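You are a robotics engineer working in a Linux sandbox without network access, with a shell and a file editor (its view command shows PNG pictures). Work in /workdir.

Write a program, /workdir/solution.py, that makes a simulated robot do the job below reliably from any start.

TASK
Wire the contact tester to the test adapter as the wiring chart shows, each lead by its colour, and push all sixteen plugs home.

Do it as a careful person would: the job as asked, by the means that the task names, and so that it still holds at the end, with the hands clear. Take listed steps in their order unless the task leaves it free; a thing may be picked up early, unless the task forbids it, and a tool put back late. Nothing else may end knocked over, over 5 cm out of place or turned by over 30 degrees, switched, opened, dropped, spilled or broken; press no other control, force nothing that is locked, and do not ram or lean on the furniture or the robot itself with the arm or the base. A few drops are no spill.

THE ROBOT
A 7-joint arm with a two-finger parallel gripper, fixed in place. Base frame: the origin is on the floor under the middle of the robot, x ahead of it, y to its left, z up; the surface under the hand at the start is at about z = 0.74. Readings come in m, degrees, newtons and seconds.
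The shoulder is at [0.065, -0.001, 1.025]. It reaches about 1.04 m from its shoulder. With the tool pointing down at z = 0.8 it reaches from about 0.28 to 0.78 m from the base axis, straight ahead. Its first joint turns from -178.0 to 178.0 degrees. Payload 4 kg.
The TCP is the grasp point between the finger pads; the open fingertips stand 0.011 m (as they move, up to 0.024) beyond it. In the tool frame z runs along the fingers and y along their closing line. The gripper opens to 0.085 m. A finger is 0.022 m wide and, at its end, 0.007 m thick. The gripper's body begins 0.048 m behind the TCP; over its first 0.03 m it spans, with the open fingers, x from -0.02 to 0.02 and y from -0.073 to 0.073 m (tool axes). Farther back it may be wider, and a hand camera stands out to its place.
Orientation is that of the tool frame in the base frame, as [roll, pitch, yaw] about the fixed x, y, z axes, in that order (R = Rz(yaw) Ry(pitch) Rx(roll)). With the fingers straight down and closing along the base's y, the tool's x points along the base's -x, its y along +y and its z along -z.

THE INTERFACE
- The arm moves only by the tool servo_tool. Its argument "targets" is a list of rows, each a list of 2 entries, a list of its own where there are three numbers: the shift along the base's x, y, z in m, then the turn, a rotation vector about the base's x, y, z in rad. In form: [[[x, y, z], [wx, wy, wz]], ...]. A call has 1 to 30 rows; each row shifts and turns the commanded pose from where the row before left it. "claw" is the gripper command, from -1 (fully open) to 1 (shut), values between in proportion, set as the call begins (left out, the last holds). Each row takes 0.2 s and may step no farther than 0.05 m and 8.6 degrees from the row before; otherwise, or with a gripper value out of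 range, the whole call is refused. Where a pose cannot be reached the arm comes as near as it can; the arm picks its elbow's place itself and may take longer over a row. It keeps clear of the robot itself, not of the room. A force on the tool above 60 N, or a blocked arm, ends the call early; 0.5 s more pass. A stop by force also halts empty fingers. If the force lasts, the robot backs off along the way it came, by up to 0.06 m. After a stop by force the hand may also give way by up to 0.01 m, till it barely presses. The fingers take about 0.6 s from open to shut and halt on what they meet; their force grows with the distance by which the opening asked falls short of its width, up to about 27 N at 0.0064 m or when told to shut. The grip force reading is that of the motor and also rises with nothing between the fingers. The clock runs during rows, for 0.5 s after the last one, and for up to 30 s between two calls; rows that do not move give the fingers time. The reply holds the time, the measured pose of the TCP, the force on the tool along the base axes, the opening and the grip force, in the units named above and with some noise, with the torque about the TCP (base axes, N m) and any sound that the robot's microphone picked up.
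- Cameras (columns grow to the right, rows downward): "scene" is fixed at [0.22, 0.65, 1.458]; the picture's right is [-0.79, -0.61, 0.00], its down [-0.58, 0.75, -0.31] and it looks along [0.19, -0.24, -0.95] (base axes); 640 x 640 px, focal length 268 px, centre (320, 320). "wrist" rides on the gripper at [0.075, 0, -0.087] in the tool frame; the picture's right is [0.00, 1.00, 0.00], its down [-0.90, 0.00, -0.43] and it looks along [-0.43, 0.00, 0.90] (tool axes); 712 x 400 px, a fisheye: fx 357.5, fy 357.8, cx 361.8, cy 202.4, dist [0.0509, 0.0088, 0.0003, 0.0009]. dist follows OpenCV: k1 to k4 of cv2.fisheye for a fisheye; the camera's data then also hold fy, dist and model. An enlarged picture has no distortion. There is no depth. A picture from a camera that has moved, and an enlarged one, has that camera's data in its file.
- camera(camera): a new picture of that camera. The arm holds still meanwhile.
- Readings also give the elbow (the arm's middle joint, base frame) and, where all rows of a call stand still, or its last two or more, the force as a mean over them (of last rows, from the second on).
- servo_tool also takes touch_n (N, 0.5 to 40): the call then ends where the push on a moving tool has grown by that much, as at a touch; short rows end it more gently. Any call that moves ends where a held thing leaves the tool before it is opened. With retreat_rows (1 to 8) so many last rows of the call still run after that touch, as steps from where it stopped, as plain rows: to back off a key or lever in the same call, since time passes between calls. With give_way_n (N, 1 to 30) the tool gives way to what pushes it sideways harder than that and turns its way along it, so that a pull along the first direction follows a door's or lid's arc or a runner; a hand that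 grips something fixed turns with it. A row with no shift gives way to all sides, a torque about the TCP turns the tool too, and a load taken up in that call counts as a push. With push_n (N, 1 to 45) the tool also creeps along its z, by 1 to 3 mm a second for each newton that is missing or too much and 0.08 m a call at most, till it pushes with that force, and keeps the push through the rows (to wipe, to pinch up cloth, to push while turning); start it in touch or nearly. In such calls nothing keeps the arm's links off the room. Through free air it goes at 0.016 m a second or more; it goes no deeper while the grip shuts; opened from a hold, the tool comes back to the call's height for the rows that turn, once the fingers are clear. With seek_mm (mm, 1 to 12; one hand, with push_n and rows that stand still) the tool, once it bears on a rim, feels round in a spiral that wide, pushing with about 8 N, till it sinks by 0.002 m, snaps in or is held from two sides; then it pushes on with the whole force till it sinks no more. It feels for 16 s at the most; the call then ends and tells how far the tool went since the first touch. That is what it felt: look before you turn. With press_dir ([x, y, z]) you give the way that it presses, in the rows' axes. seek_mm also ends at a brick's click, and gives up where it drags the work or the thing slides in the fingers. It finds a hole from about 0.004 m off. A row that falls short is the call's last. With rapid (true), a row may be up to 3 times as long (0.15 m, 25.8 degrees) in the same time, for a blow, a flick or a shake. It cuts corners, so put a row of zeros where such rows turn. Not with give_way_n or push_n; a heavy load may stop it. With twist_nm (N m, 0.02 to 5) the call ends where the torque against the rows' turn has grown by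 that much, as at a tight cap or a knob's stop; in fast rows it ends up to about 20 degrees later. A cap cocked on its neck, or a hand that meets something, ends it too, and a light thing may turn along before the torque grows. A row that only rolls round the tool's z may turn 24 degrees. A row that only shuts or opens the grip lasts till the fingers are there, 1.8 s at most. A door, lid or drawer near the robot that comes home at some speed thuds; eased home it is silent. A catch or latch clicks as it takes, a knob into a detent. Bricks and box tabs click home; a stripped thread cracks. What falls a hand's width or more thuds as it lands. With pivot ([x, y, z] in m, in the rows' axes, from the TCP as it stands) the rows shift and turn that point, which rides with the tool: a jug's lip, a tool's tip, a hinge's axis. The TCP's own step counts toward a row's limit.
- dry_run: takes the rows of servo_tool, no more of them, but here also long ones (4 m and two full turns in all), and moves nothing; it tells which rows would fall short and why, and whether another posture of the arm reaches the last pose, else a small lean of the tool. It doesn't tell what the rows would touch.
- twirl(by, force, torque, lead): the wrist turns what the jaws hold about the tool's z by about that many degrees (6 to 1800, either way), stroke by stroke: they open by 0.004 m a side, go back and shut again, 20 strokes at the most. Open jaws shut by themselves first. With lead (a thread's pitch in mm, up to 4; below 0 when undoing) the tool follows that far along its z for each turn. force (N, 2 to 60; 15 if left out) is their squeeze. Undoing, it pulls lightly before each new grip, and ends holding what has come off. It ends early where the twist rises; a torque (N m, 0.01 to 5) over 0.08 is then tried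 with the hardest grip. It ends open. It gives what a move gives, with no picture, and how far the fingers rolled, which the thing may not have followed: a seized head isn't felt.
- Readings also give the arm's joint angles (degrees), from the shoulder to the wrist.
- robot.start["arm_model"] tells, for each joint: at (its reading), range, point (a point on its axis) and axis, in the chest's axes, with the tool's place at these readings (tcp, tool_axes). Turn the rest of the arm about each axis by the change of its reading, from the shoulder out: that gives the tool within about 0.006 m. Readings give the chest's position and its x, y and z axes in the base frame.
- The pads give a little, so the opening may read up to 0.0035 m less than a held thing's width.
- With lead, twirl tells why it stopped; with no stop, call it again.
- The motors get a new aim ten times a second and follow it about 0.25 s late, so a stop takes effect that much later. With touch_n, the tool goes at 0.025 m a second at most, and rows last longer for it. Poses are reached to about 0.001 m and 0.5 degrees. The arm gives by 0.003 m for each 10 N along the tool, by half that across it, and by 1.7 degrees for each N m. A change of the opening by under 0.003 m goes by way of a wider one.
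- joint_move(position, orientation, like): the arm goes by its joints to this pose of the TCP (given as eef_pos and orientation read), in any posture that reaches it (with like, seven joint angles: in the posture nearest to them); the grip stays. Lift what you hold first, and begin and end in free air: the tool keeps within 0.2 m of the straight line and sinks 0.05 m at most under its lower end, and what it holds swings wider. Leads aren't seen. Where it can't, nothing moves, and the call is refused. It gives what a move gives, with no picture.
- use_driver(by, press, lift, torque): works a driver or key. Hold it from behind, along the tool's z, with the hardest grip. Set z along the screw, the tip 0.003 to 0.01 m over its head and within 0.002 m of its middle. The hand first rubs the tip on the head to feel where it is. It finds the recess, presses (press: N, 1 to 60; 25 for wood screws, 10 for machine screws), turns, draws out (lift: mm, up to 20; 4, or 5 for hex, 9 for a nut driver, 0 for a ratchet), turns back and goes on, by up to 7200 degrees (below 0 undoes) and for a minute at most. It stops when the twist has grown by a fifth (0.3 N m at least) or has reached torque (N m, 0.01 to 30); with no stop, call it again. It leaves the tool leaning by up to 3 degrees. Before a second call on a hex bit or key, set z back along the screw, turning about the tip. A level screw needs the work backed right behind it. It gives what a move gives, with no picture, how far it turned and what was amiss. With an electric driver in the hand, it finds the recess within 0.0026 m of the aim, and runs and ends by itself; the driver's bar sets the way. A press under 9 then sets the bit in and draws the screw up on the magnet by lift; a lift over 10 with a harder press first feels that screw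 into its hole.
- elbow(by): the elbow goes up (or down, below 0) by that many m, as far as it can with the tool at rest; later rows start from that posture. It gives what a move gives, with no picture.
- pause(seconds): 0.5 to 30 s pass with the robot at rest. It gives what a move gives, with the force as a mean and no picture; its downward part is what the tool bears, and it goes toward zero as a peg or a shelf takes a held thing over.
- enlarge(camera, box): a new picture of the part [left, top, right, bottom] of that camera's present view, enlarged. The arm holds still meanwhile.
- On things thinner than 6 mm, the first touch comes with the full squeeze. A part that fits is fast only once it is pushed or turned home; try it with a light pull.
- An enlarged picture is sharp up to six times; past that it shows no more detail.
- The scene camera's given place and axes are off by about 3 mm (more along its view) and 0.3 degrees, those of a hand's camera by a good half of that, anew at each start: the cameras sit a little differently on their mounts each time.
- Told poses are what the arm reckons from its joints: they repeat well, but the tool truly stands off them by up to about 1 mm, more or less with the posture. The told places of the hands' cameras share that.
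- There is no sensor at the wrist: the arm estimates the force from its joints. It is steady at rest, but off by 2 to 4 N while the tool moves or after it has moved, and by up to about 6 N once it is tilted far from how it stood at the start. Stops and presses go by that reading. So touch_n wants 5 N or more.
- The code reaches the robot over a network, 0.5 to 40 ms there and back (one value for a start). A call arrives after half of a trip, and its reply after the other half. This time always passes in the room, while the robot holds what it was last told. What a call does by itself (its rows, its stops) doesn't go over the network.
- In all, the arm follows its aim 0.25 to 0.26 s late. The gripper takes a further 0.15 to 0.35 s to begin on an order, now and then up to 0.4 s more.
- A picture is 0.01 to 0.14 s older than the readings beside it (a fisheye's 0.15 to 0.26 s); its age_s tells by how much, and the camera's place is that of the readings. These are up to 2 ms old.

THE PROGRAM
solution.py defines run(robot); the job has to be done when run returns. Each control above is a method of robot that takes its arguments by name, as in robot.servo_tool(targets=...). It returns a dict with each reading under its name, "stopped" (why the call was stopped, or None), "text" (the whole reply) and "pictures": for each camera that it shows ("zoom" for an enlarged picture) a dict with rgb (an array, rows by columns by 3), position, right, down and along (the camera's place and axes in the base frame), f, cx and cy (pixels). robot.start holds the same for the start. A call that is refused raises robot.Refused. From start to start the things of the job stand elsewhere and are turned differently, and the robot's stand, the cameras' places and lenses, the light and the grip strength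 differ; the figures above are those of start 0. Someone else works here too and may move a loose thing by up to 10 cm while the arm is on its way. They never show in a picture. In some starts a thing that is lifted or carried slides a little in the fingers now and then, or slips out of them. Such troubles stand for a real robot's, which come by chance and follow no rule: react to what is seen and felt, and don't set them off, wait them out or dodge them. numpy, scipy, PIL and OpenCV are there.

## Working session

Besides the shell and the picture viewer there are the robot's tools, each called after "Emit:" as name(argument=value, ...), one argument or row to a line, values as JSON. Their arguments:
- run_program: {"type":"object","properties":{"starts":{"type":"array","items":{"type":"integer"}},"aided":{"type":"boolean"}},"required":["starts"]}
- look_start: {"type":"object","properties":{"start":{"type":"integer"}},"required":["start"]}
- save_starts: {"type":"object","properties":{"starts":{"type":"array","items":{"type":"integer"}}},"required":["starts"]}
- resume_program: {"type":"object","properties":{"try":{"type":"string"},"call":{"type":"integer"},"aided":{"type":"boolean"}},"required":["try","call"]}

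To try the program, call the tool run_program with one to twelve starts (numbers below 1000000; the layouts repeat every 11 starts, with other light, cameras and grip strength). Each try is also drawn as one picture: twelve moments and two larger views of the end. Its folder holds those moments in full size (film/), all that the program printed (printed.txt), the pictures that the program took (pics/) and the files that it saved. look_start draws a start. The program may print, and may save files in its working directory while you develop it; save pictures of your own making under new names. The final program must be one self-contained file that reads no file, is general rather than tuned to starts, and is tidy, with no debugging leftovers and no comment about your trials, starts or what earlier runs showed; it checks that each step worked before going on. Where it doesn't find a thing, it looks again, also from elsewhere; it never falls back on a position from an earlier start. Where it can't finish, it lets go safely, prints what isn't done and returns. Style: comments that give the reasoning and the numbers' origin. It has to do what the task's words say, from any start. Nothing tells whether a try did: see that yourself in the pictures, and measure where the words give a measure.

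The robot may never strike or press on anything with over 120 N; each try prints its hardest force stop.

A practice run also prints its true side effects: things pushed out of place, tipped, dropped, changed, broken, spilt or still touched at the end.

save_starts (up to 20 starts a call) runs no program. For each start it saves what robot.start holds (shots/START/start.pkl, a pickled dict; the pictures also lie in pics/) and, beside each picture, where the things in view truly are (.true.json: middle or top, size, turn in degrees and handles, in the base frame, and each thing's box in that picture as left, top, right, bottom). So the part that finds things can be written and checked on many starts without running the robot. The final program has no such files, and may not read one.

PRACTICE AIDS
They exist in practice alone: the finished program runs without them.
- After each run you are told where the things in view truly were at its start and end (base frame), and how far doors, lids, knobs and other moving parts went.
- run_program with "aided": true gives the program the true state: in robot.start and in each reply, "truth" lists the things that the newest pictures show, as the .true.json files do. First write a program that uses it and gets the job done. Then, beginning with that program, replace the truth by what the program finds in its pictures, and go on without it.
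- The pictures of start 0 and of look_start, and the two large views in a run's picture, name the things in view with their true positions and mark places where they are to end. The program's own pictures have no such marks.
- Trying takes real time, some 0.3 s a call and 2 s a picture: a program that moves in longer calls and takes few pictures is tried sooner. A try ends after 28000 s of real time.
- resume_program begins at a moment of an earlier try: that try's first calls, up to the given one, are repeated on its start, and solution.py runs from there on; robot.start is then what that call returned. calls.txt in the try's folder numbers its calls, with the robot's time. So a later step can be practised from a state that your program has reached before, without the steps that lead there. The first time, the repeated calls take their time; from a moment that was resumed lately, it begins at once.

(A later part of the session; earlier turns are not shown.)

```bash
cd /workdir; sed -n 1,330p src/50_work.py
```

```text
# ---------------------------------------------------------------------------
# Handling plugs
# ---------------------------------------------------------------------------
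# A plug lies level but goes in upright, so it is swivelled in the fingers till it points nearly
# along them. At this pitch the camera still sees the pin, and stays above the plugged wires.
WORK_PITCH = 12.0
STEEPEST_PITCH = 108    # beyond it, the camera would hit the box while the plug is swivelled
LIGHT_GRIP = 0.011      # an opening 2 mm under a plug's width squeezes it with about 8 N
FLOOR_Z = PANEL_Z - 0.0006      # the rings stand a little proud of what the pin feels
PICK_OPENING = 0.022    # 4.5 mm of play beside a plug, and room to its twin
OVER_WIRES = 0.135      # plugged wires arch up to about 0.12 above the mat
WIRES_TAUT = 0.24       # a plugged wire that hangs on the hand is taut before the TCP is so high
LEAD_REACH = 0.30       # between the plugs' tails; the wire is 0.40 long
LEAD_HANG = 0.43        # from a held plug's tail down to the other one's tip
SIDES = np.array([(-0.13, -0.01, 0), (0.45, -0.01, 0)])     # the open mat beside the boxes
Grasp = collections.namedtuple("Grasp", "cost p R opening")
STANDING_HOLD = Plug(np.array([-0.002, 0, 0.020]), pitched(WORK_PITCH))     # for drawing one out


def side_of(place):
    return SIDES[int(place[0] > PANEL_MIDDLE[0])]


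def grip_point(pitch):
    """The tool-frame place of the middle of a plug's body, held with its axis `pitch` degrees
    from the tool's z toward x. The pads' leading corner reaches 4.5 mm past the axis, which is
    2 mm short of the mat, and their tips stay behind the body's front."""
    c, s = np.cos(np.radians(pitch)), np.sin(np.radians(pitch))
    x = -0.0085 * c * np.sign(s)
    z = fingertip(2 * BODY_SIDE) - (0.0045 - (0.011 - abs(x)) * abs(c)) / abs(s)
    return np.stack([x + 0.001 * s * c, 0 * x, z + 0.001 * c * c], axis=-1)


class Worker:
    def __init__(self, arm):
        self.arm = arm
        self.plugged = {}       # socket name: colour
        self.misses = []        # grasps that didn't work
        self.held = None        # the plug in the fingers, in the tool frame
        self.swivels = 0        # since it was taken
        self.lying = np.zeros((0, 3))   # points of the other leads that lie on the mat

    def standing(self):
        """Points on the plugs that stand in their sockets."""
        shape = np.column_stack(grid([-0.006, 0.006], [-0.006, 0.006], [0.015, 0.03, 0.045]))
        return np.vstack([np.zeros((0, 3))] + [SOCKETS[name] + shape for name in self.plugged])

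    def arches(self):
        """Points where the wires of the standing plugs may arch."""
        shape = np.column_stack(grid([-0.024, 0, 0.024], [-0.024, 0, 0.024], [0.05, 0.07]))
        return np.vstack([np.zeros((0, 3))] + [SOCKETS[name] + shape for name in self.plugged])

    # ----- getting about -----

    def route(self, p, R, height=OVER_WIRES, point=None):
        """Stations to a tool pose: up, across with `point` (the fingertips if None) at that
        height or more, and down. If the straight way isn't free, it bends toward the robot."""
        arm = self.arm
        point = fingertip(0) * UP if point is None else point
        ends = [arm.drawn_in(q + UP * max(0, height - (q + Q @ point)[2]), Q) for q, Q in (arm.aim, (p, R))]
        across = arm.path(ends[1:], point, start=ends[0])
        options = []
        for inward, up in itertools.product((0, 0.04, 0.08, 0.13, -0.05, -0.1), (0, 0.05)):
            vias = [(q + up * UP + inward * unit((arm.shoulder - q) * [1, 1, 0]), Q)
                    for q, Q in (across[len(across) // 4], across[len(across) * 3 // 4])]
            stations = [ends[0]] + (vias if inward or up else []) + [ends[1]]
            ps, Rs = map(np.array, zip(*arm.path(stations[1:], point, start=ends[0])))
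            room = min(arm.ease(ps, Rs).min() + 0.1, (clearance(ps, Rs, arm.opening).min() - 0.005) / 0.01,
                       1 - 2 * crowding(ps, Rs, hand_boxes(arm.opening), self.arches()).max() ** 0.5)
            options.append((room, stations))
            if room > 0:
                break
        room, stations = max(options, key=lambda option: option[0])
        if room < 0: log("ROUTE tight", room)  #D
        return stations + [(p, R)]

    def go(self, p, R, height=OVER_WIRES, point=None, **options):
        point = fingertip(0) * UP if point is None else point
        self.arm.travel(self.route(p, R, height, point), point, feel=self.held is not None, **options)

    def roll_to(self, p, R):
        """How far joint 7 has to turn to reach these poses."""
        return abs(self.arm.posture(p, R)[1][6] - self.arm.posture(*self.arm.aim)[1][6])

    def survey(self, target, sight=-UP, distance=0.37, wide=EY):
        """Two views of a place, 9 cm apart, as nearly as the arm can along `sight` and with
        the picture's width along `wide`."""
        arm = self.arm
        if arm.contorted():     # a joint move swings wide, so it starts high and far from the chart
            log("CONTORTED", arm.joints)  #D
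            place = np.clip(arm.aim[0], (-0.1, -0.15, 0.32), (0.4, -0.05, 0.4))
            arm.move(place, step=0.02)
            arm.change_posture(*arm.within_reach(place, np.zeros(3), tool_axes(90.0, 75.0)))
        heading, dip = grid(np.arange(-60, 250, 10.0), np.arange(25, 101, 5.0))
        R = tool_axes(heading, dip)
        p = arm.viewpoint(target, distance, R, above=11)[0]
        looking = unit(target - p - R @ arm.mount[0])
        # Shifted both across and along the picture, so that edges of any direction give depth.
        shift = 0.04 * R[..., 1] + 0.02 * level(heading)
        ease = np.minimum(arm.ease(p - shift, R), arm.ease(p + shift, R))
        room = np.minimum(clearance(p - shift, R, FULL_OPENING), clearance(p + shift, R, FULL_OPENING))
        cost = (np.degrees(np.arccos(looking @ unit(sight))) / 10 + self.roll_to(p, R) / 90 - ease
                + 2 * norm(np.cross(R[..., 1], wide))
                + 100 * ((ease < 0.1) | (room < 0.02) | (p[:, 2] < OVER_WIRES + 0.01)))
        i = cost.argmin()
        log("survey", target, heading[i], dip[i], cost[i])  #D
        views = []
        for place in sorted([p[i] - shift[i], p[i] + shift[i]], key=lambda q: norm(q - arm.aim[0])):
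            self.go(place, R[i], opening=FULL_OPENING)
            views.append(arm.look(target))
        return views

    # ----- picking up -----

    def plan_grasp(self, colour, plug, clutter):
        """The best tool pose for a plug. Square grips with the pin toward the camera are preferred;
        failing that any will do, even askew (the closing pads turn the plug) or leaning sideways."""
        arm = self.arm
        steep = abs(plug.axis[2]) > 0.7
        pitch, skew, lean, lift = grid(
            [30, 45, 55, 65, 75, 90, 100, 112, 124, 135, -55, -65, -75, -90, -100],
            [0, -15, 15, -28, 28, -40, 40],
            np.arange(-180, 180, 20) if steep else np.arange(-40, 41, 10), [0, 0.002, 0.004])
        down = turn(np.radians(lean)[:, None] * plug.axis) @ unit(
            np.cross(np.cross(UP + 1e-3 * EX, plug.axis), plug.axis))
        ahead = turn(np.radians(skew)[:, None] * down) @ plug.axis
        a = np.radians(abs(pitch))[:, None]
        z = ahead * np.cos(a) + down * np.sin(a)
        x = (ahead * np.sin(a) - down * np.cos(a)) * np.sign(pitch)[:, None]
        R = np.stack([x, np.cross(z, x), z], axis=-1)
        p = plug.centre - lift[:, None] * down - np.einsum("nij,nj->ni", R, grip_point(pitch))
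        opening = PICK_OPENING + 0.00035 * abs(skew)
        ease = arm.ease(p, R)
        # A flat hand leaves less to swivel, but presses on a wire that arches up to a socket.
        liked = 86 if colour in self.plugged.values() else 60
        cost = (abs(abs(pitch) - liked) / 20 + 4 * (pitch < 0) + (skew / 16) ** 2
                + lift / 0.0012 + 3 * (1 - ease) + (0 if steep else abs(lean) / 6))
        cost += 2 * (abs(pitch) > 90) + 4 * (pitch > STEEPEST_PITCH)
        for miss in self.misses:
            cost += 3 * (norm(p - miss.p) < 0.02) * (1 + (norm(turn_of(R @ miss.R.T)) < 0.3))
        ok = np.nonzero((ease > 0.05) & (z[:, 2] < -0.3))[0]
        wires, plugs = (points[norm(points - plug.centre) < 0.15] for points in clutter.around(plug))
        for width in np.unique(opening[ok]):
            i = ok[opening[ok] == width]
            for rise in (0, 0.03, 0.06):
                cost[i] += 100 * (clearance(p[i] + rise * UP, R[i], width) < 0.0005)
                i = i[cost[i] < 100]
            boxes = hand_boxes(width)
            between = (-0.011, -width / 2 - 0.007, -0.014, 0.011, width / 2 + 0.007, 0.023)
            cost[i] += np.minimum(crowding(p[i], R[i], boxes, plugs), 20) * 0.7
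            cost[i] += np.minimum(crowding(p[i], R[i], between, wires), 6) * 0.7
            cost[i] += 100 * crowding(p[i], R[i], boxes, self.standing())
            cost[i] += 2 * np.sqrt(crowding(p[i], R[i], boxes, self.arches()))
        if not len(ok) or cost[ok].min() >= 100:
            return None
        i = ok[cost[ok].argmin()]
        log("  grasp", plug, "pitch", pitch[i], "skew", skew[i], "lean", lean[i], "lift", lift[i], "ease", ease[i], "cost", cost[i])  #D
        return Grasp(cost[i], p[i], R[i], opening[i])

    def pick(self, colour, plug, grasp, clutter, views):
        """Takes a plug that the survey found, after a last look from just above it."""
        arm = self.arm
        self.go(grasp.p + 0.055 * UP, grasp.R, opening=0.05)
        close = arm.look(plug.centre, 260)
        plug = sharpen_plug(views + [close], refine_plug(plug_scorer(views + [close], colour), plug))
        play = np.column_stack(grid(*[[-0.0015, 0, 0.0015]] * 3))   # the views disagree that much
        still = plug_scorer([close], colour)(plug.centre + play, plug.axis + 0 * play, 1).max()
        log("  close", plug, still)  #D
        if still < 0.4 or plug.score < 0.35:
            raise Trouble("the plug is no longer where it was seen")
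        grasp = self.plan_grasp(colour, plug, clutter)
        if grasp is None:
            raise Trouble("the fingers can't get at the plug")
        self.misses.append(grasp)       # till it has worked
        arm.grip(grasp.opening)
        self.go(grasp.p + 0.018 * UP, grasp.R, height=plug.centre[2] + 0.03)
        if arm.move(grasp.p, grasp.R, step=0.004, touch_n=6):
            short = (arm.pose[0] - grasp.p)[2]
            log("  touched", short)  #D
            if short > 0.005:
                raise Trouble("something lies under the fingers")
            arm.move(arm.pose[0] + 0.001 * UP)
        elif arm.pose[0][2] > grasp.p[2] + 0.001:
            arm.move(arm.aim[0] + grasp.p - arm.pose[0])
        arm.grip(0)
        log("  gripped", arm.opening, arm.pose[0] - grasp.p, arm.force, arm.joints, arm.reply["finger_force"])  #D
        self.expect_plug()
        self.held, self.swivels = plug.gripped(*arm.pose), 0
        if not in_the_open(plug.centre):
            try:
                arm.travel([(arm.aim[0] + 0.14 * UP, arm.aim[1])], step=0.015, feel=True)
            except Snag:        # a plugged wire is in the grip too, so the plug goes back
                arm.move(grasp.p + 0.01 * UP, step=0.008, touch_n=6)
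                self.held = None
                raise

    def roll_clear(self, plug, clutter):
        """Rolls a plug that lies along a wall or another plug away from it, under the shut
        fingertips. Each stroke turns it onto its next flat. Returns whether it did."""
        arm, across = self.arm, unit(np.cross(UP, plug.axis))
        top, others = np.append(plug.centre[:2], 2 * BODY_SIDE), clutter.around(plug)[1]

        def room_beside(shift):     # a finger needs 38 mm to a wall, but only 20 to a plug
            place = top + shift * across
            return np.min(norm(others - place) + 0.018, initial=room_at(place + 0.032 * UP))

        before, room, after = map(room_beside, (-0.002, 0, 0.002))
        if plug.centre[2] > 0.025 or not 0.004 < room < 0.038 or abs(after - before) < 0.002:
            return False
        across *= np.sign(after - before)
        if room_beside(0.03) < 0.025:       # it lies in a slot
            return False
        flip, skew, tilt, lean, lead = grid([0, 180], [0, -15, 15, -30, 30], [0, -8, 8, -16, 16],
                                            np.arange(-40, 41, 10), np.arange(-0.002, 0.0081, 0.002))
        R = turn(np.radians(lean)[:, None] * across) @ tool_axes(heading_of(across) + flip + skew, 90.0 + tilt)
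        # The lower edge of the two 7 mm thick fingertips goes on the plug's middle.
        edge = fingertip(0) * UP - np.clip(0.05 * R[:, 2, 1:2], -0.007, 0.007) * EY
        p = top + lead[:, None] * across - np.einsum("nij,nj->ni", R, edge)
        cost = (abs(skew) / 15 + abs(tilt) / 6 + abs(lean) / 20 + np.exp(lead / 0.003)
                + 100 * (np.minimum(arm.ease(p, R), arm.ease(p + 0.05 * across, R)) < 0.05)
                + 100 * (np.minimum(clearance(p, R, 0), clearance(p + 0.04 * UP, R, 0)) < 0.0015)
                + 100 * crowding(p, R, hand_boxes(0), self.standing()))
        i = cost.argmin()
        log("ROLL", room, "skew", skew[i], "tilt", tilt[i], "lean", lean[i], "lead", lead[i], cost[i])  #D
        if cost[i] >= 100:
            return False
        self.go(p[i] + 0.025 * UP, R[i], opening=0)
        for start in p[i] + np.arange(0, 0.04 - room, 2 * BODY_SIDE)[:, None] * across:
            arm.move(np.append(start[:2], arm.aim[0][2]), step=0.01)
            if not arm.move(start - 0.005 * UP, step=0.003, touch_n=5):
                break
            low = arm.pose[0] - 0.0012 * UP     # presses with about 4 N
            log("  stroke", (arm.pose[0] - start) * 1000)  #D
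            end = low + 0.026 * across
            arm.follow(arm.path([(q, R[i]) for q in (low, end, end + 0.015 * UP)], step=0.003))
        self.let_go(0)
        return True

    def sweep(self, plug, clutter, S=-0.034, D=0.045):
        """Draws a plug that lies too far off for a grip toward the middle of its side of the mat,
        with the shut fingertips behind it. Returns whether it did."""
        arm, way = self.arm, unit(np.cross(UP, plug.axis))
        gain = way @ (side_of(plug.centre) - plug.centre)
        if abs(gain) < 0.06 or not in_the_open(plug.centre):
            return False
        way *= np.sign(gain)
        heading, lean, bearing, along, behind = grid(
            np.arange(0, 360, 15.0), np.arange(0, 46, 5), np.arange(-30, 31, 10),
            [S, S + 0.004], [0.016, 0.019, 0.022, 0.026])
        hinge = level(heading_of(plug.centre - arm.shoulder) + bearing - 90)
        R = turn(np.radians(lean)[:, None] * hinge) @ tool_axes(heading, 90 + 0 * heading)
        p = plug.at(along[:, None]) - behind[:, None] * way - fingertip(0) * R[..., 2]
        # The fingertips' lowest corner passes 2 mm over the mat.
        p[:, 2] = 0.0012 + abs(R[:, 2, :2]) @ (0.011, 0.007) - fingertip(0) * R[:, 2, 2]
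        cost = lean / 20 + abs(bearing) / 30 + abs(along - S) / 0.004 + behind / 0.01
        ok = np.arange(len(p))
        for shift in (0 * UP, 0.03 * UP, 0.06 * UP, 0.06 * way):
            ok = ok[arm.ease(p[ok] + shift, R[ok]) > 0.05]
            ok = ok[clearance(p[ok] + shift, R[ok], 0) > 0.0005]
        ok = ok[crowding(p[ok], R[ok], hand_boxes(0), self.standing()) == 0]
        if not len(ok):
            return False
        near = clutter.plugs[norm(clutter.plugs - plug.centre) < 0.1]
        cost[ok] += np.minimum(crowding(p[ok], R[ok], hand_boxes(0), near), 30) * 0.7
        i = ok[cost[ok].argmin()]
        log("SWEEP", way, heading[i], lean[i], bearing[i], along[i], behind[i], cost[i], len(ok))  #D
        self.go(p[i] + 0.025 * UP, R[i], opening=0)
        if arm.move(p[i], step=0.003, touch_n=6):
            arm.move(arm.pose[0] + 0.0005 * UP)
        arm.move(arm.aim[0] + D * way, step=0.005)
        self.let_go(0)
        return True

    def expect_plug(self):
        if not 0.012 < self.arm.opening < 0.019:    # across the flats up to across the edges
            self.held = None
            raise Trouble("the fingers don't hold the plug's body")

    def check_held(self, play=1.0, size=220):
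        """Corrects the held plug's pose by a picture, if that shows it clearly enough."""
        self.expect_plug()
        p, R = self.arm.pose
        view = self.arm.look(p + R @ self.held.at(0.012), size)
        held = measure_held(view, self.held, play)
        if held.score < 0.62:       # wrong poses reach about 0.5
            other = search_held(view)
            held = other if other.score > held.score + 0.03 else held
        log("  held", (held.centre * 1000).round(1), round(pitch_of(held), 1), round(held.score, 2), "moved", ((held.at(PIN_END) - self.held.at(PIN_END)) * 1000).round(1), round(pitch_of(held) - pitch_of(self.held), 1), self.arm.opening, "guess", *self.held.centre, pitch_of(self.held))  #D
        shift = np.cross(held.at(PIN_END) - self.held.at(PIN_END), unit(held.at(PIN_END) - self.arm.mount[0]))
        jumped = self.held.score > 0.5 and norm(shift) > 0.0015     # across the line of sight
        if held.score > 0.45 and (not jumped or has_moved(view, self.held, held)):
            self.held = held
        return view

    def swivel(self, anchor):
        """Turns the plug in the fingers to the working pitch, by easing its tip against the side
        wall of a box (they are screwed down): the nearer one, if a lead with its other plug in
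        socket `anchor` reaches there. A hard grip would stick and jump."""
        arm, held = self.arm, self.held
        self.swivels += 1
        if abs(pitch_of(held)) > STEEPEST_PITCH or self.swivels > 3:
            raise Trouble("the plug has to be put down and taken anew")
        walls = [(x, into) for x, into in [(TESTER[0], EX), (ADAPTER[3], -EX)]
                 if anchor is None or abs(x - SOCKETS[anchor][0]) < LEAD_REACH - 0.06]
        x, into = min(walls, key=lambda wall: abs(wall[0] - arm.pose[0][0]))
        facing = 1 if pitch_of(held) > WORK_PITCH else -1      # is the camera toward the wall?
        # The plug turns about a point some 4 mm behind the middle of what the pads cover.
        pivot = held.at(-0.004)
        pitch = np.linspace(pitch_of(held), WORK_PITCH, 11)
        # Its slope from upright: over 70 degrees it would slide, under 18 its body would touch.
        slope = np.linspace(np.interp(facing * pitch[0], (18, 55, 75, 90), (18, 55, 55, 70)), 18, 11)
        heading = heading_of(facing * into)
        R = tool_axes(heading + 0 * pitch, 90 + pitch - facing * slope)
        tips = pivot + (PIN_END + 0.004) * pitched(pitch)
        # The arm gives 1 mm for each newton. Without that allowance the tip slides up the wall.
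        give = np.interp(np.arange(11), (0, 2, 5, 10), (0.003, 0.006, 0.005, 0.0015))[:, None] * into
        p = np.array([x, 0, 0.030]) + give - np.einsum("nij,nj->ni", R, tips)

        def cost(y):
            q = p + y * EY
            ease, boxes = arm.ease(q, R).min(), hand_boxes(arm.opening)
            return (abs(y - arm.pose[0][1]) / 0.06 + 2 * (1 - ease) + 100 * (ease < 0)
                    + 100 * (clearance(q - 0.004 * into, R, arm.opening).min() < 0)
                    + 10 * crowding(q, R, boxes, self.standing()).max()
                    + np.sqrt(crowding(q, R, boxes, self.arches()).max()))

        y = min(np.arange(-0.11, 0.075, 0.011), key=cost)
        log("  swivel", y, cost(y), pitch[0])  #D
        p += y * EY
        near = (x * EX - self.pin_tip()) @ into > 0 and abs(y - self.pin_tip()[1]) < 0.12
```

```bash
cd /workdir; sed -n 331,644p src/50_work.py
```

```text
        if anchor and ((self.pin_tip() - x * EX) @ into > 0.05 or abs(wrap(heading - self.heading())) > 60):
            self.arc(p[0] + (OVER_WIRES - 0.03) * UP - 0.05 * into, R[0], anchor)
        self.go(p[0] - 0.016 * into, R[0], 0.065 if near else OVER_WIRES, tips[0], step=0.02)
        self.expect_plug()
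        arm.grip(LIGHT_GRIP)
        arm.follow(arm.path([(p[0], R[0])], step=0.005) + list(zip(p[1:], R[1:])), rest=1)
        q, Q = arm.pose
        gap = (x * EX - q - Q @ pivot) @ into - 0.001
        axis = into * gap - UP * np.sqrt(max((PIN_END + 0.004) ** 2 - gap ** 2, 0))
        axis = unit(axis @ Q * [1, 0, 1])
        self.held = Plug(pivot + 0.004 * axis, axis)
        log("  swivelled", (q - p[-1]) * 1000, arm.force, pitch_of(self.held), arm.opening)  #D
        arm.grip(0)
        arm.travel([(p[-1] - 0.016 * into, R[-1]), (p[-1] - 0.03 * into + 0.025 * UP, R[-1])], step=0.015)
        if arm.opening > 0.016:     # the light grip was a hard one then
            raise Trouble("the plug is held by its edges")
        self.check_held(1.2)

    def straight(self):
        """Does the held plug point along the fingers, and stand far enough out of them?"""
        return -6 < pitch_of(self.held) < 27 and self.held.centre[2] > 0.012

    def straighten(self, anchor):
        while not self.straight():
            self.swivel(anchor)

    def free_spot(self, side):
        """A place near the middle of a side of the mat where no other lead lies."""
        shifts = np.column_stack(grid([0, 0.02, 0.04], np.arange(-0.06, 0.081, 0.01), [0]))
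        spots = side - 0.02 * EY + shifts * [np.sign(side[0] - PANEL_MIDDLE[0]), 1, 1]
        crowd = ramp(norm(spots[:, None] - self.lying), 0.055, 0.02).sum(axis=1)
        return spots[np.argmin(crowd / 10 + norm(shifts) / 0.03)]

    def haul(self, twin, side):
        """Lifts the whole lead by the held plug, straight up over the place of its twin, and lays
        that on the open mat, about at the place returned. Left alone, a twin is dragged against a
        box or the chart. The hand leaves toward the robot, so the twin's pin points away from it."""
        arm, tail = self.arm, self.held.at(TAIL_END)
        inward, rest = np.sign(PANEL_MIDDLE[0] - side[0]) * EX, self.free_spot(side)
        spot = rest - 0.03 * inward + 0.055 * EY    # it topples, and its wire draws it, that far
        over = np.array([twin[0], np.clip(twin[1], -0.12, 0.11), 0])    # away from edge and chart
        top = LEAD_HANG + (OVER_WIRES if (twin - side) @ inward > 0.1 else 0.04)
        places = np.array([over + 0.28 * UP, over + top * UP, spot + top * UP,
                           spot + (LEAD_HANG - 0.01) * UP,
                           spot + 0.06 * inward - 0.10 * EY + (LEAD_HANG - 0.10) * UP,
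                           spot + 0.13 * inward - 0.11 * EY + 0.24 * UP])
        R = tool_axes(*grid(np.arange(0, 181, 15.0), np.arange(20, 91, 10.0)))
        ease = np.min([arm.ease(place - R @ tail, R) for place in places], axis=0)
        # High up, a hand that points across the arm drives the elbow down.
        askew = np.max([abs(arm.posture(place - R @ tail, R)[1][4]) for place in places], axis=0)
        R = R[np.argmax(3 * np.minimum(ease, 0.7) - askew / 30 - 0.5 * norm(turn_of(R @ arm.aim[1].T)))]
        log("  haul", over, rest, top, ease.max(), R[:, 2])  #D
        p, Q = arm.aim
        stations = [arm.within_reach(p + UP * max(0, 0.2 - p[2]), np.zeros(3), Q)]
        stations += [arm.within_reach(place, tail, R) for place in places]
        with contextlib.suppress(Snag):
            arm.travel(stations[:4], step=0.02, rest=4, feel=True)      # the twin stops swinging
            shot(arm)  #D
            arm.travel(stations[4:], step=0.015)
        return rest

    def put_down(self, side):
        """Lays the held plug on the mat, as level as the hand can hold it."""
        arm, held = self.arm, self.held
        R = tool_axes(*grid(np.arange(-180, 180, 15.0), np.arange(45, 136, 10.0)))
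        ends = [held.at(PIN_END), held.at(TAIL_END)] + [fingertip(0) * UP + x * EX for x in (-0.011, 0.011)]
        lowest = np.min([(R @ end)[:, 2] for end in ends] + [(R @ held.centre)[:, 2] - BODY_SIDE], axis=0)
        p = self.free_spot(side) - (R @ held.centre) * [1, 1, 0] + (0.003 - lowest[:, None]) * UP
        cost = (3 * abs((R @ held.axis)[:, 2]) + self.roll_to(p, R) / 45 + 100 * (arm.ease(p, R) < 0.1)
                + 100 * (clearance(p, R, PICK_OPENING) < 0.001))
        i = cost.argmin()
        self.go(p[i] + 0.02 * UP, R[i], point=held.at(PIN_END), step=0.02)
        arm.move(p[i], step=0.004, touch_n=6)

    def let_go(self, opening=PICK_OPENING):
        """Opens the fingers and draws them straight up out of the wires. If one hangs on the hand,
        it goes down again and rolls out from under it."""
        arm, self.held = self.arm, None
        if abs(arm.opening - opening) > 0.002:
            arm.grip(opening)
        p, R = arm.aim
        p = p - 0.02 * R[:, 2]
        over, high = (p + UP * max(0, z - p[2]) for z in (OVER_WIRES, WIRES_TAUT))
        for roll in (0, 70, -70, 140, -140):
            Q = turn(np.radians(roll) * UP) @ R
            stations = [(p, R), (over, R)]
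            if roll:
                stations = [(over, arm.aim[1]), arm.within_reach(over, np.zeros(3), Q)]
            stations.append(arm.within_reach(high, np.zeros(3), Q))
            with contextlib.suppress(Snag):
                return arm.travel(stations, step=0.015, rest=0, feel=True)

    # ----- plugging in -----

    def plan_stance(self, name, held, anchor, entry=0.0):
        """Tool axes with a held plug upright over a socket, and room for the hand `entry` farther
        ahead too. The wire leaves the hand at the back, so that should be toward the lead's other
        end, in socket `anchor` or on the mat; the camera should look past the standing plugs."""
        arm = self.arm
        heading = np.arange(-180, 180, 5.0)
        trailing = heading_of(SOCKETS[name] - (SOCKETS[anchor] if anchor else side_of(SOCKETS[name])))
        R = tool_axes(heading, np.full_like(heading, 90 + pitch_of(held)))
        p = SOCKETS[name] - R @ held.at(BODY_HALF)
        ahead = p + entry * level(heading)
        ease = np.minimum(arm.ease(p, R), arm.ease(ahead + 0.11 * UP, R))
        boxes, standing = hand_boxes(PICK_OPENING), self.standing()
        standing = standing[norm((standing - SOCKETS[name])[:, :2]) > 0.01]
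        sight = (0.01, -0.012, -0.06, 0.06, 0.012, 0.06)
        cost = (3 * (1 - ease) + (wrap(heading - trailing) / 60) ** 2 + 100 * (ease < 0)
                + 100 * (clearance(ahead + 0.015 * UP, R, PICK_OPENING) < 0.005)
                + 5 * np.maximum(crowding(p, R, boxes, standing), crowding(ahead, R, boxes, standing))
                + 0.3 * np.sqrt(crowding(p, R, boxes, standing + 0.03 * UP))
                + 0.6 * np.sqrt(crowding(p, R, sight, np.vstack([standing, standing + 0.03 * UP]))))
        for miss in self.misses:
            cost += 5 * (norm(p - miss.p) < 0.02) * (norm(turn_of(R @ miss.R.T)) < 0.7)
        i = cost.argmin()
        log("  stance", name, heading[i], ease[i], cost[i])  #D
        return R[i]

    def arc(self, p, R, anchor):
        """Goes to a pose over the wires in a high arc round the lead's other plug, so that no slack
        trails through the standing plugs. The hand rolls at the top, where the wire hangs below it
        and can't get over a knuckle or the camera."""
        arm, tail = self.arm, self.held.at(TAIL_END)
        q, Q = arm.aim
        start = q + Q @ tail
        places = np.linspace(start, p + R @ tail, 7)[[0, 0, 1, 2, 3, 4, 5]]
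        away = norm((places - SOCKETS[anchor])[:, :2])
        rise = np.sqrt(np.maximum(LEAD_REACH ** 2 - away ** 2, 0.1 ** 2))
        places[:, 2] = PANEL_Z + BODY_HALF - TAIL_END + rise
        places[:2, 2] = np.maximum((0.1, 0.17), start[2])
        top = 2 + rise[2:].argmax()
        stations = ([arm.within_reach(place, tail, Q) for place in places[:top + 1]]
                    + [arm.within_reach(place, tail, R) for place in places[top:]])
        try:
            arm.travel(stations + [(p, R)], tail, step=0.02, feel=True)
        except Snag:    # the straight way needs less slack
            self.go(p, R, point=self.held.at(PIN_END), step=0.02)

    def carry(self, name, anchor):
        """Brings the pin over a socket."""
        R, tip = self.plan_stance(name, self.held, anchor), self.held.at(PIN_END)
        p = SOCKETS[name] + (OVER_WIRES - PANEL_Z) * UP - R @ tip
        if anchor:
            self.arc(p, R, anchor)
        else:
            self.go(p, R, point=tip, step=0.02)
        self.expect_plug()

    def pin_tip(self):
        p, R = self.arm.pose
        return p + R @ self.held.at(PIN_END)

    def heading(self):
        return heading_of(self.arm.aim[1][:, 0])

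    def upright(self, spot, held=None):
        """The tool pose, at its present heading, with the plug upright and its tip at a spot."""
        held = held or self.held
        R = tool_axes(self.heading(), 90 + pitch_of(held))
        return spot - R @ held.at(PIN_END), R

    def peck(self, spot):
        """Lowers the pin on a spot till it meets something; returns the height of its tip."""
        arm = self.arm
        p, R = self.upright(spot + 0.008 * UP)
        if self.pin_tip()[2] < PANEL_Z + 0.003:
            arm.move(np.append(arm.aim[0][:2], p[2]), step=0.008)
        arm.move(p, R, step=0.006)
        # Friction in the joints leaves the arm a millimetre or two off, so it corrects on the way.
        for _ in range(2):
            arm.move(arm.aim[0] - 0.7 * (self.pin_tip() - spot) * [1, 1, 0] - 0.002 * UP)
        error = (self.pin_tip() - spot) * [1, 1, 0]
        arm.move(arm.aim[0] - 0.7 * error - 0.022 * UP, step=0.0025, touch_n=8)
        log("  peck", (error * 1000).round(1), ((self.pin_tip() - spot) * 1000).round(1), arm.force.round(1), bool(arm.reply["stopped"]))  #D
        return self.pin_tip()[2]

    def find_hole(self, name, rake):
        """Gets the pin a few millimetres into a socket, after raking wires away by `rake` (if None,
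        only where one is seen). Returns the socket's place as seen from here, or None."""
        arm, socket = self.arm, SOCKETS[name]
        arm.move(*self.upright(socket + 0.016 * UP), step=0.015, rest=2)
        view = self.check_held(0.6, 270)
        if not self.straight():
            return None
        px = find_ring(view, socket, 0.004)
        if px is not None:
            socket = view.at_height(px, PANEL_Z)
        log("  ring", None if px is None else ((socket - SOCKETS[name]) * 1000).round(1))  #D
        ahead, aside = level(self.heading()), level(self.heading() + 90)
        # A touch beside the hole tells how far the tip really is from the camera.
        floor = self.peck(socket + 0.006 * aside)
        if not arm.reply["stopped"]:
            return None
        sight = unit(self.held.at(PIN_END) - arm.mount[0])
        if abs(floor - PANEL_Z - 0.003) > 0.001:        # else it may stand on a wire
            shift = sight * (FLOOR_Z - floor) / (arm.pose[1] @ sight)[2]
            self.held = Plug(self.held.centre + shift, self.held.axis)
        if rake or (rake is None and wire_across(view, socket)):
            self.rake(socket, rake or 0.02)
        for a, b in [(0, 0), (1, 0), (-1, 0), (0, 1), (0, -1), (2, 0), (-2, 0)]:
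            if self.peck(socket + 0.0025 * (a * ahead + b * aside)) < PANEL_Z - 0.004:
                return socket
        return None

    def rake(self, socket, reach):
        """Pushes wires away from a socket with the pin, so that the plug won't pinch them."""
        arm = self.arm
        arm.move(np.append(arm.aim[0][:2], self.upright(socket + 0.006 * UP)[0][2]), step=0.006)
        places = [socket + 0.006 * UP, socket + 0.0015 * UP]
        for way in (reach * EY, -reach * EY, 0.014 * EX, -0.014 * EX):    # the neighbours are near in x
            places += [socket + 0.005 * unit(way) + 0.0008 * UP, socket + way + 0.0008 * UP, places[1]]
        arm.follow(arm.path([self.upright(place) for place in places], step=0.008))
        log("  rake", reach)  #D

    def sidestep(self, socket, way):
        """Brings the held plug back over a socket from one side. A wire that hangs in the air there
        then slides along its flank, instead of being pressed down under it."""
        places = socket + np.array([0.08 * UP, 0.08 * UP + way, 0.008 * UP + way, 0.008 * UP])
        self.arm.travel([self.upright(place) for place in places], step=0.015, feel=True)

    def push(self):
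        """Pushes the held plug the rest of the way. Returns whether it was heard to snap."""
        arm = self.arm
        # It takes about 17 N, for which the arm gives 5 to 10 mm.
        rest = PIN_LENGTH - (PANEL_Z - self.pin_tip()[2])
        arm.move(arm.pose[0] - (rest + 0.013) * UP, step=0.003, touch_n=24)
        log("  push", ((self.pin_tip()[2] - PANEL_Z) * 1000).round(1), arm.force.round(1), arm.heard, bool(arm.reply["stopped"]), arm.opening, arm.reply["finger_force"])  #D
        snapped = "snap" in arm.heard
        arm.unload()
        return snapped

    def press(self, name, socket):
        """Presses on the shoulders of a standing plug, where the fingers can't slide. Starts and
        ends with open fingers round the plug."""
        arm = self.arm
        home = socket + (2 * BODY_HALF + fingertip(0.009)) * UP
        arm.move(home + 0.016 * UP, tool_axes(self.heading(), 90.0), step=0.01)
        arm.grip(0.009)     # the tail's root is that thick
        arm.move(home - 0.018 * UP, step=0.003, touch_n=30)
        log("  press", ((arm.pose[0] - home) * 1000).round(1), arm.force.round(1), arm.heard, bool(arm.reply["stopped"]), arm.opening)  #D
        if arm.pose[0][2] < home[2] - 0.004:
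            del self.plugged[name]
            raise Trouble(f"no plug stands in socket {name}")
        arm.move(arm.pose[0] + 0.003 * UP)
        arm.grip(PICK_OPENING)
        arm.move(*self.upright(socket - PIN_LENGTH * UP, STANDING_HOLD), step=0.008)

    def stands_proud(self, socket):
        """Does a picture from between the open fingers show a gap under the plug?"""
        profile, _ = seat_profile(self.arm.look(socket + BODY_HALF * UP, 220), socket, 0.0015)
        log("  seat", GAPS[profile.argmax()] * 1000, profile.max(), profile[GAPS < HOME_GAP].max(), _, seat_profile.last * 1000)  #D
        return profile.max() > max(0.4, profile[GAPS < HOME_GAP].max() + 0.02)

    def insert(self, colour, name, anchor, rake=None):
        """Brings the held plug to a socket and pushes it home. It snaps even with a wire pinched
        under it, so a picture decides; then it is drawn out again and the wire raked away."""
        for attempt in range(5):
            self.expect_plug()
            self.straighten(anchor)
            if norm((self.pin_tip() - SOCKETS[name]) * [1, 1, 0.3]) > 0.02:
                self.carry(name, anchor)
            socket = self.find_hole(name, rake)
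            if socket is None:
                rake = 0    # raking may be what shifted the plug in the fingers
                continue
            snapped = self.push()
            self.arm.grip(PICK_OPENING)
            self.plugged[name], self.held = colour, None
            if not snapped or self.stands_proud(socket):
                self.press(name, socket)
                if attempt < 4 and self.stands_proud(socket):
                    self.unplug(name)
                    self.sidestep(socket, 0.033 * EY * (-1) ** attempt)     # half way to the other row
                    rake = 0.025 + 0.004 * attempt
                    continue
            self.let_go()
            self.arm.look(SOCKETS[name], 300)  #D
            log("RESULT", colour, name, "home")  #D
            return
        raise Trouble("the pin didn't find its socket")

    def straddle(self, name):
        """Puts the open fingers round a standing plug. They go down shut beside it and open only
        there, so that no wire that arches over the plug gets between them."""
        arm, entry = self.arm, 0.021    # half a finger's and half a plug's width, with some play
        R = self.plan_stance(name, STANDING_HOLD, None, entry)
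        p = SOCKETS[name] - R @ STANDING_HOLD.at(BODY_HALF)
        beside = p + entry * unit(R[:, 0] * [1, 1, 0])
        self.go(beside + 0.08 * UP, R, opening=0)
        arm.move(beside + 0.004 * UP, step=0.008, touch_n=SNAG_N)
        arm.grip(PICK_OPENING)
        arm.move(p, step=0.005, touch_n=SNAG_N)
        log("  straddle", (arm.pose[0] - p) * 1000)  #D
        if norm(arm.pose[0] - p) > 0.006:
            self.misses.append(Grasp(0, p, R, 0))
            raise Trouble(f"the fingers can't get at socket {name}")

    def unplug(self, name):
        """Draws out the standing plug that is between the open fingers."""
        arm = self.arm
        arm.grip(0)
        log("  unplug", arm.opening)  #D
        if arm.opening < 0.012:
            del self.plugged[name]
        self.expect_plug()
        del self.plugged[name]
        self.held = Plug(SOCKETS[name] + BODY_HALF * UP, -UP).gripped(*arm.pose)
        self.swivels, popped = 0, arm.popped
        arm.move(arm.aim[0] + 0.03 * UP, step=0.004, touch_n=30)
        arm.popped = popped     # this one was meant
        log("  unplugged", arm.heard, arm.force, arm.opening)  #D
```

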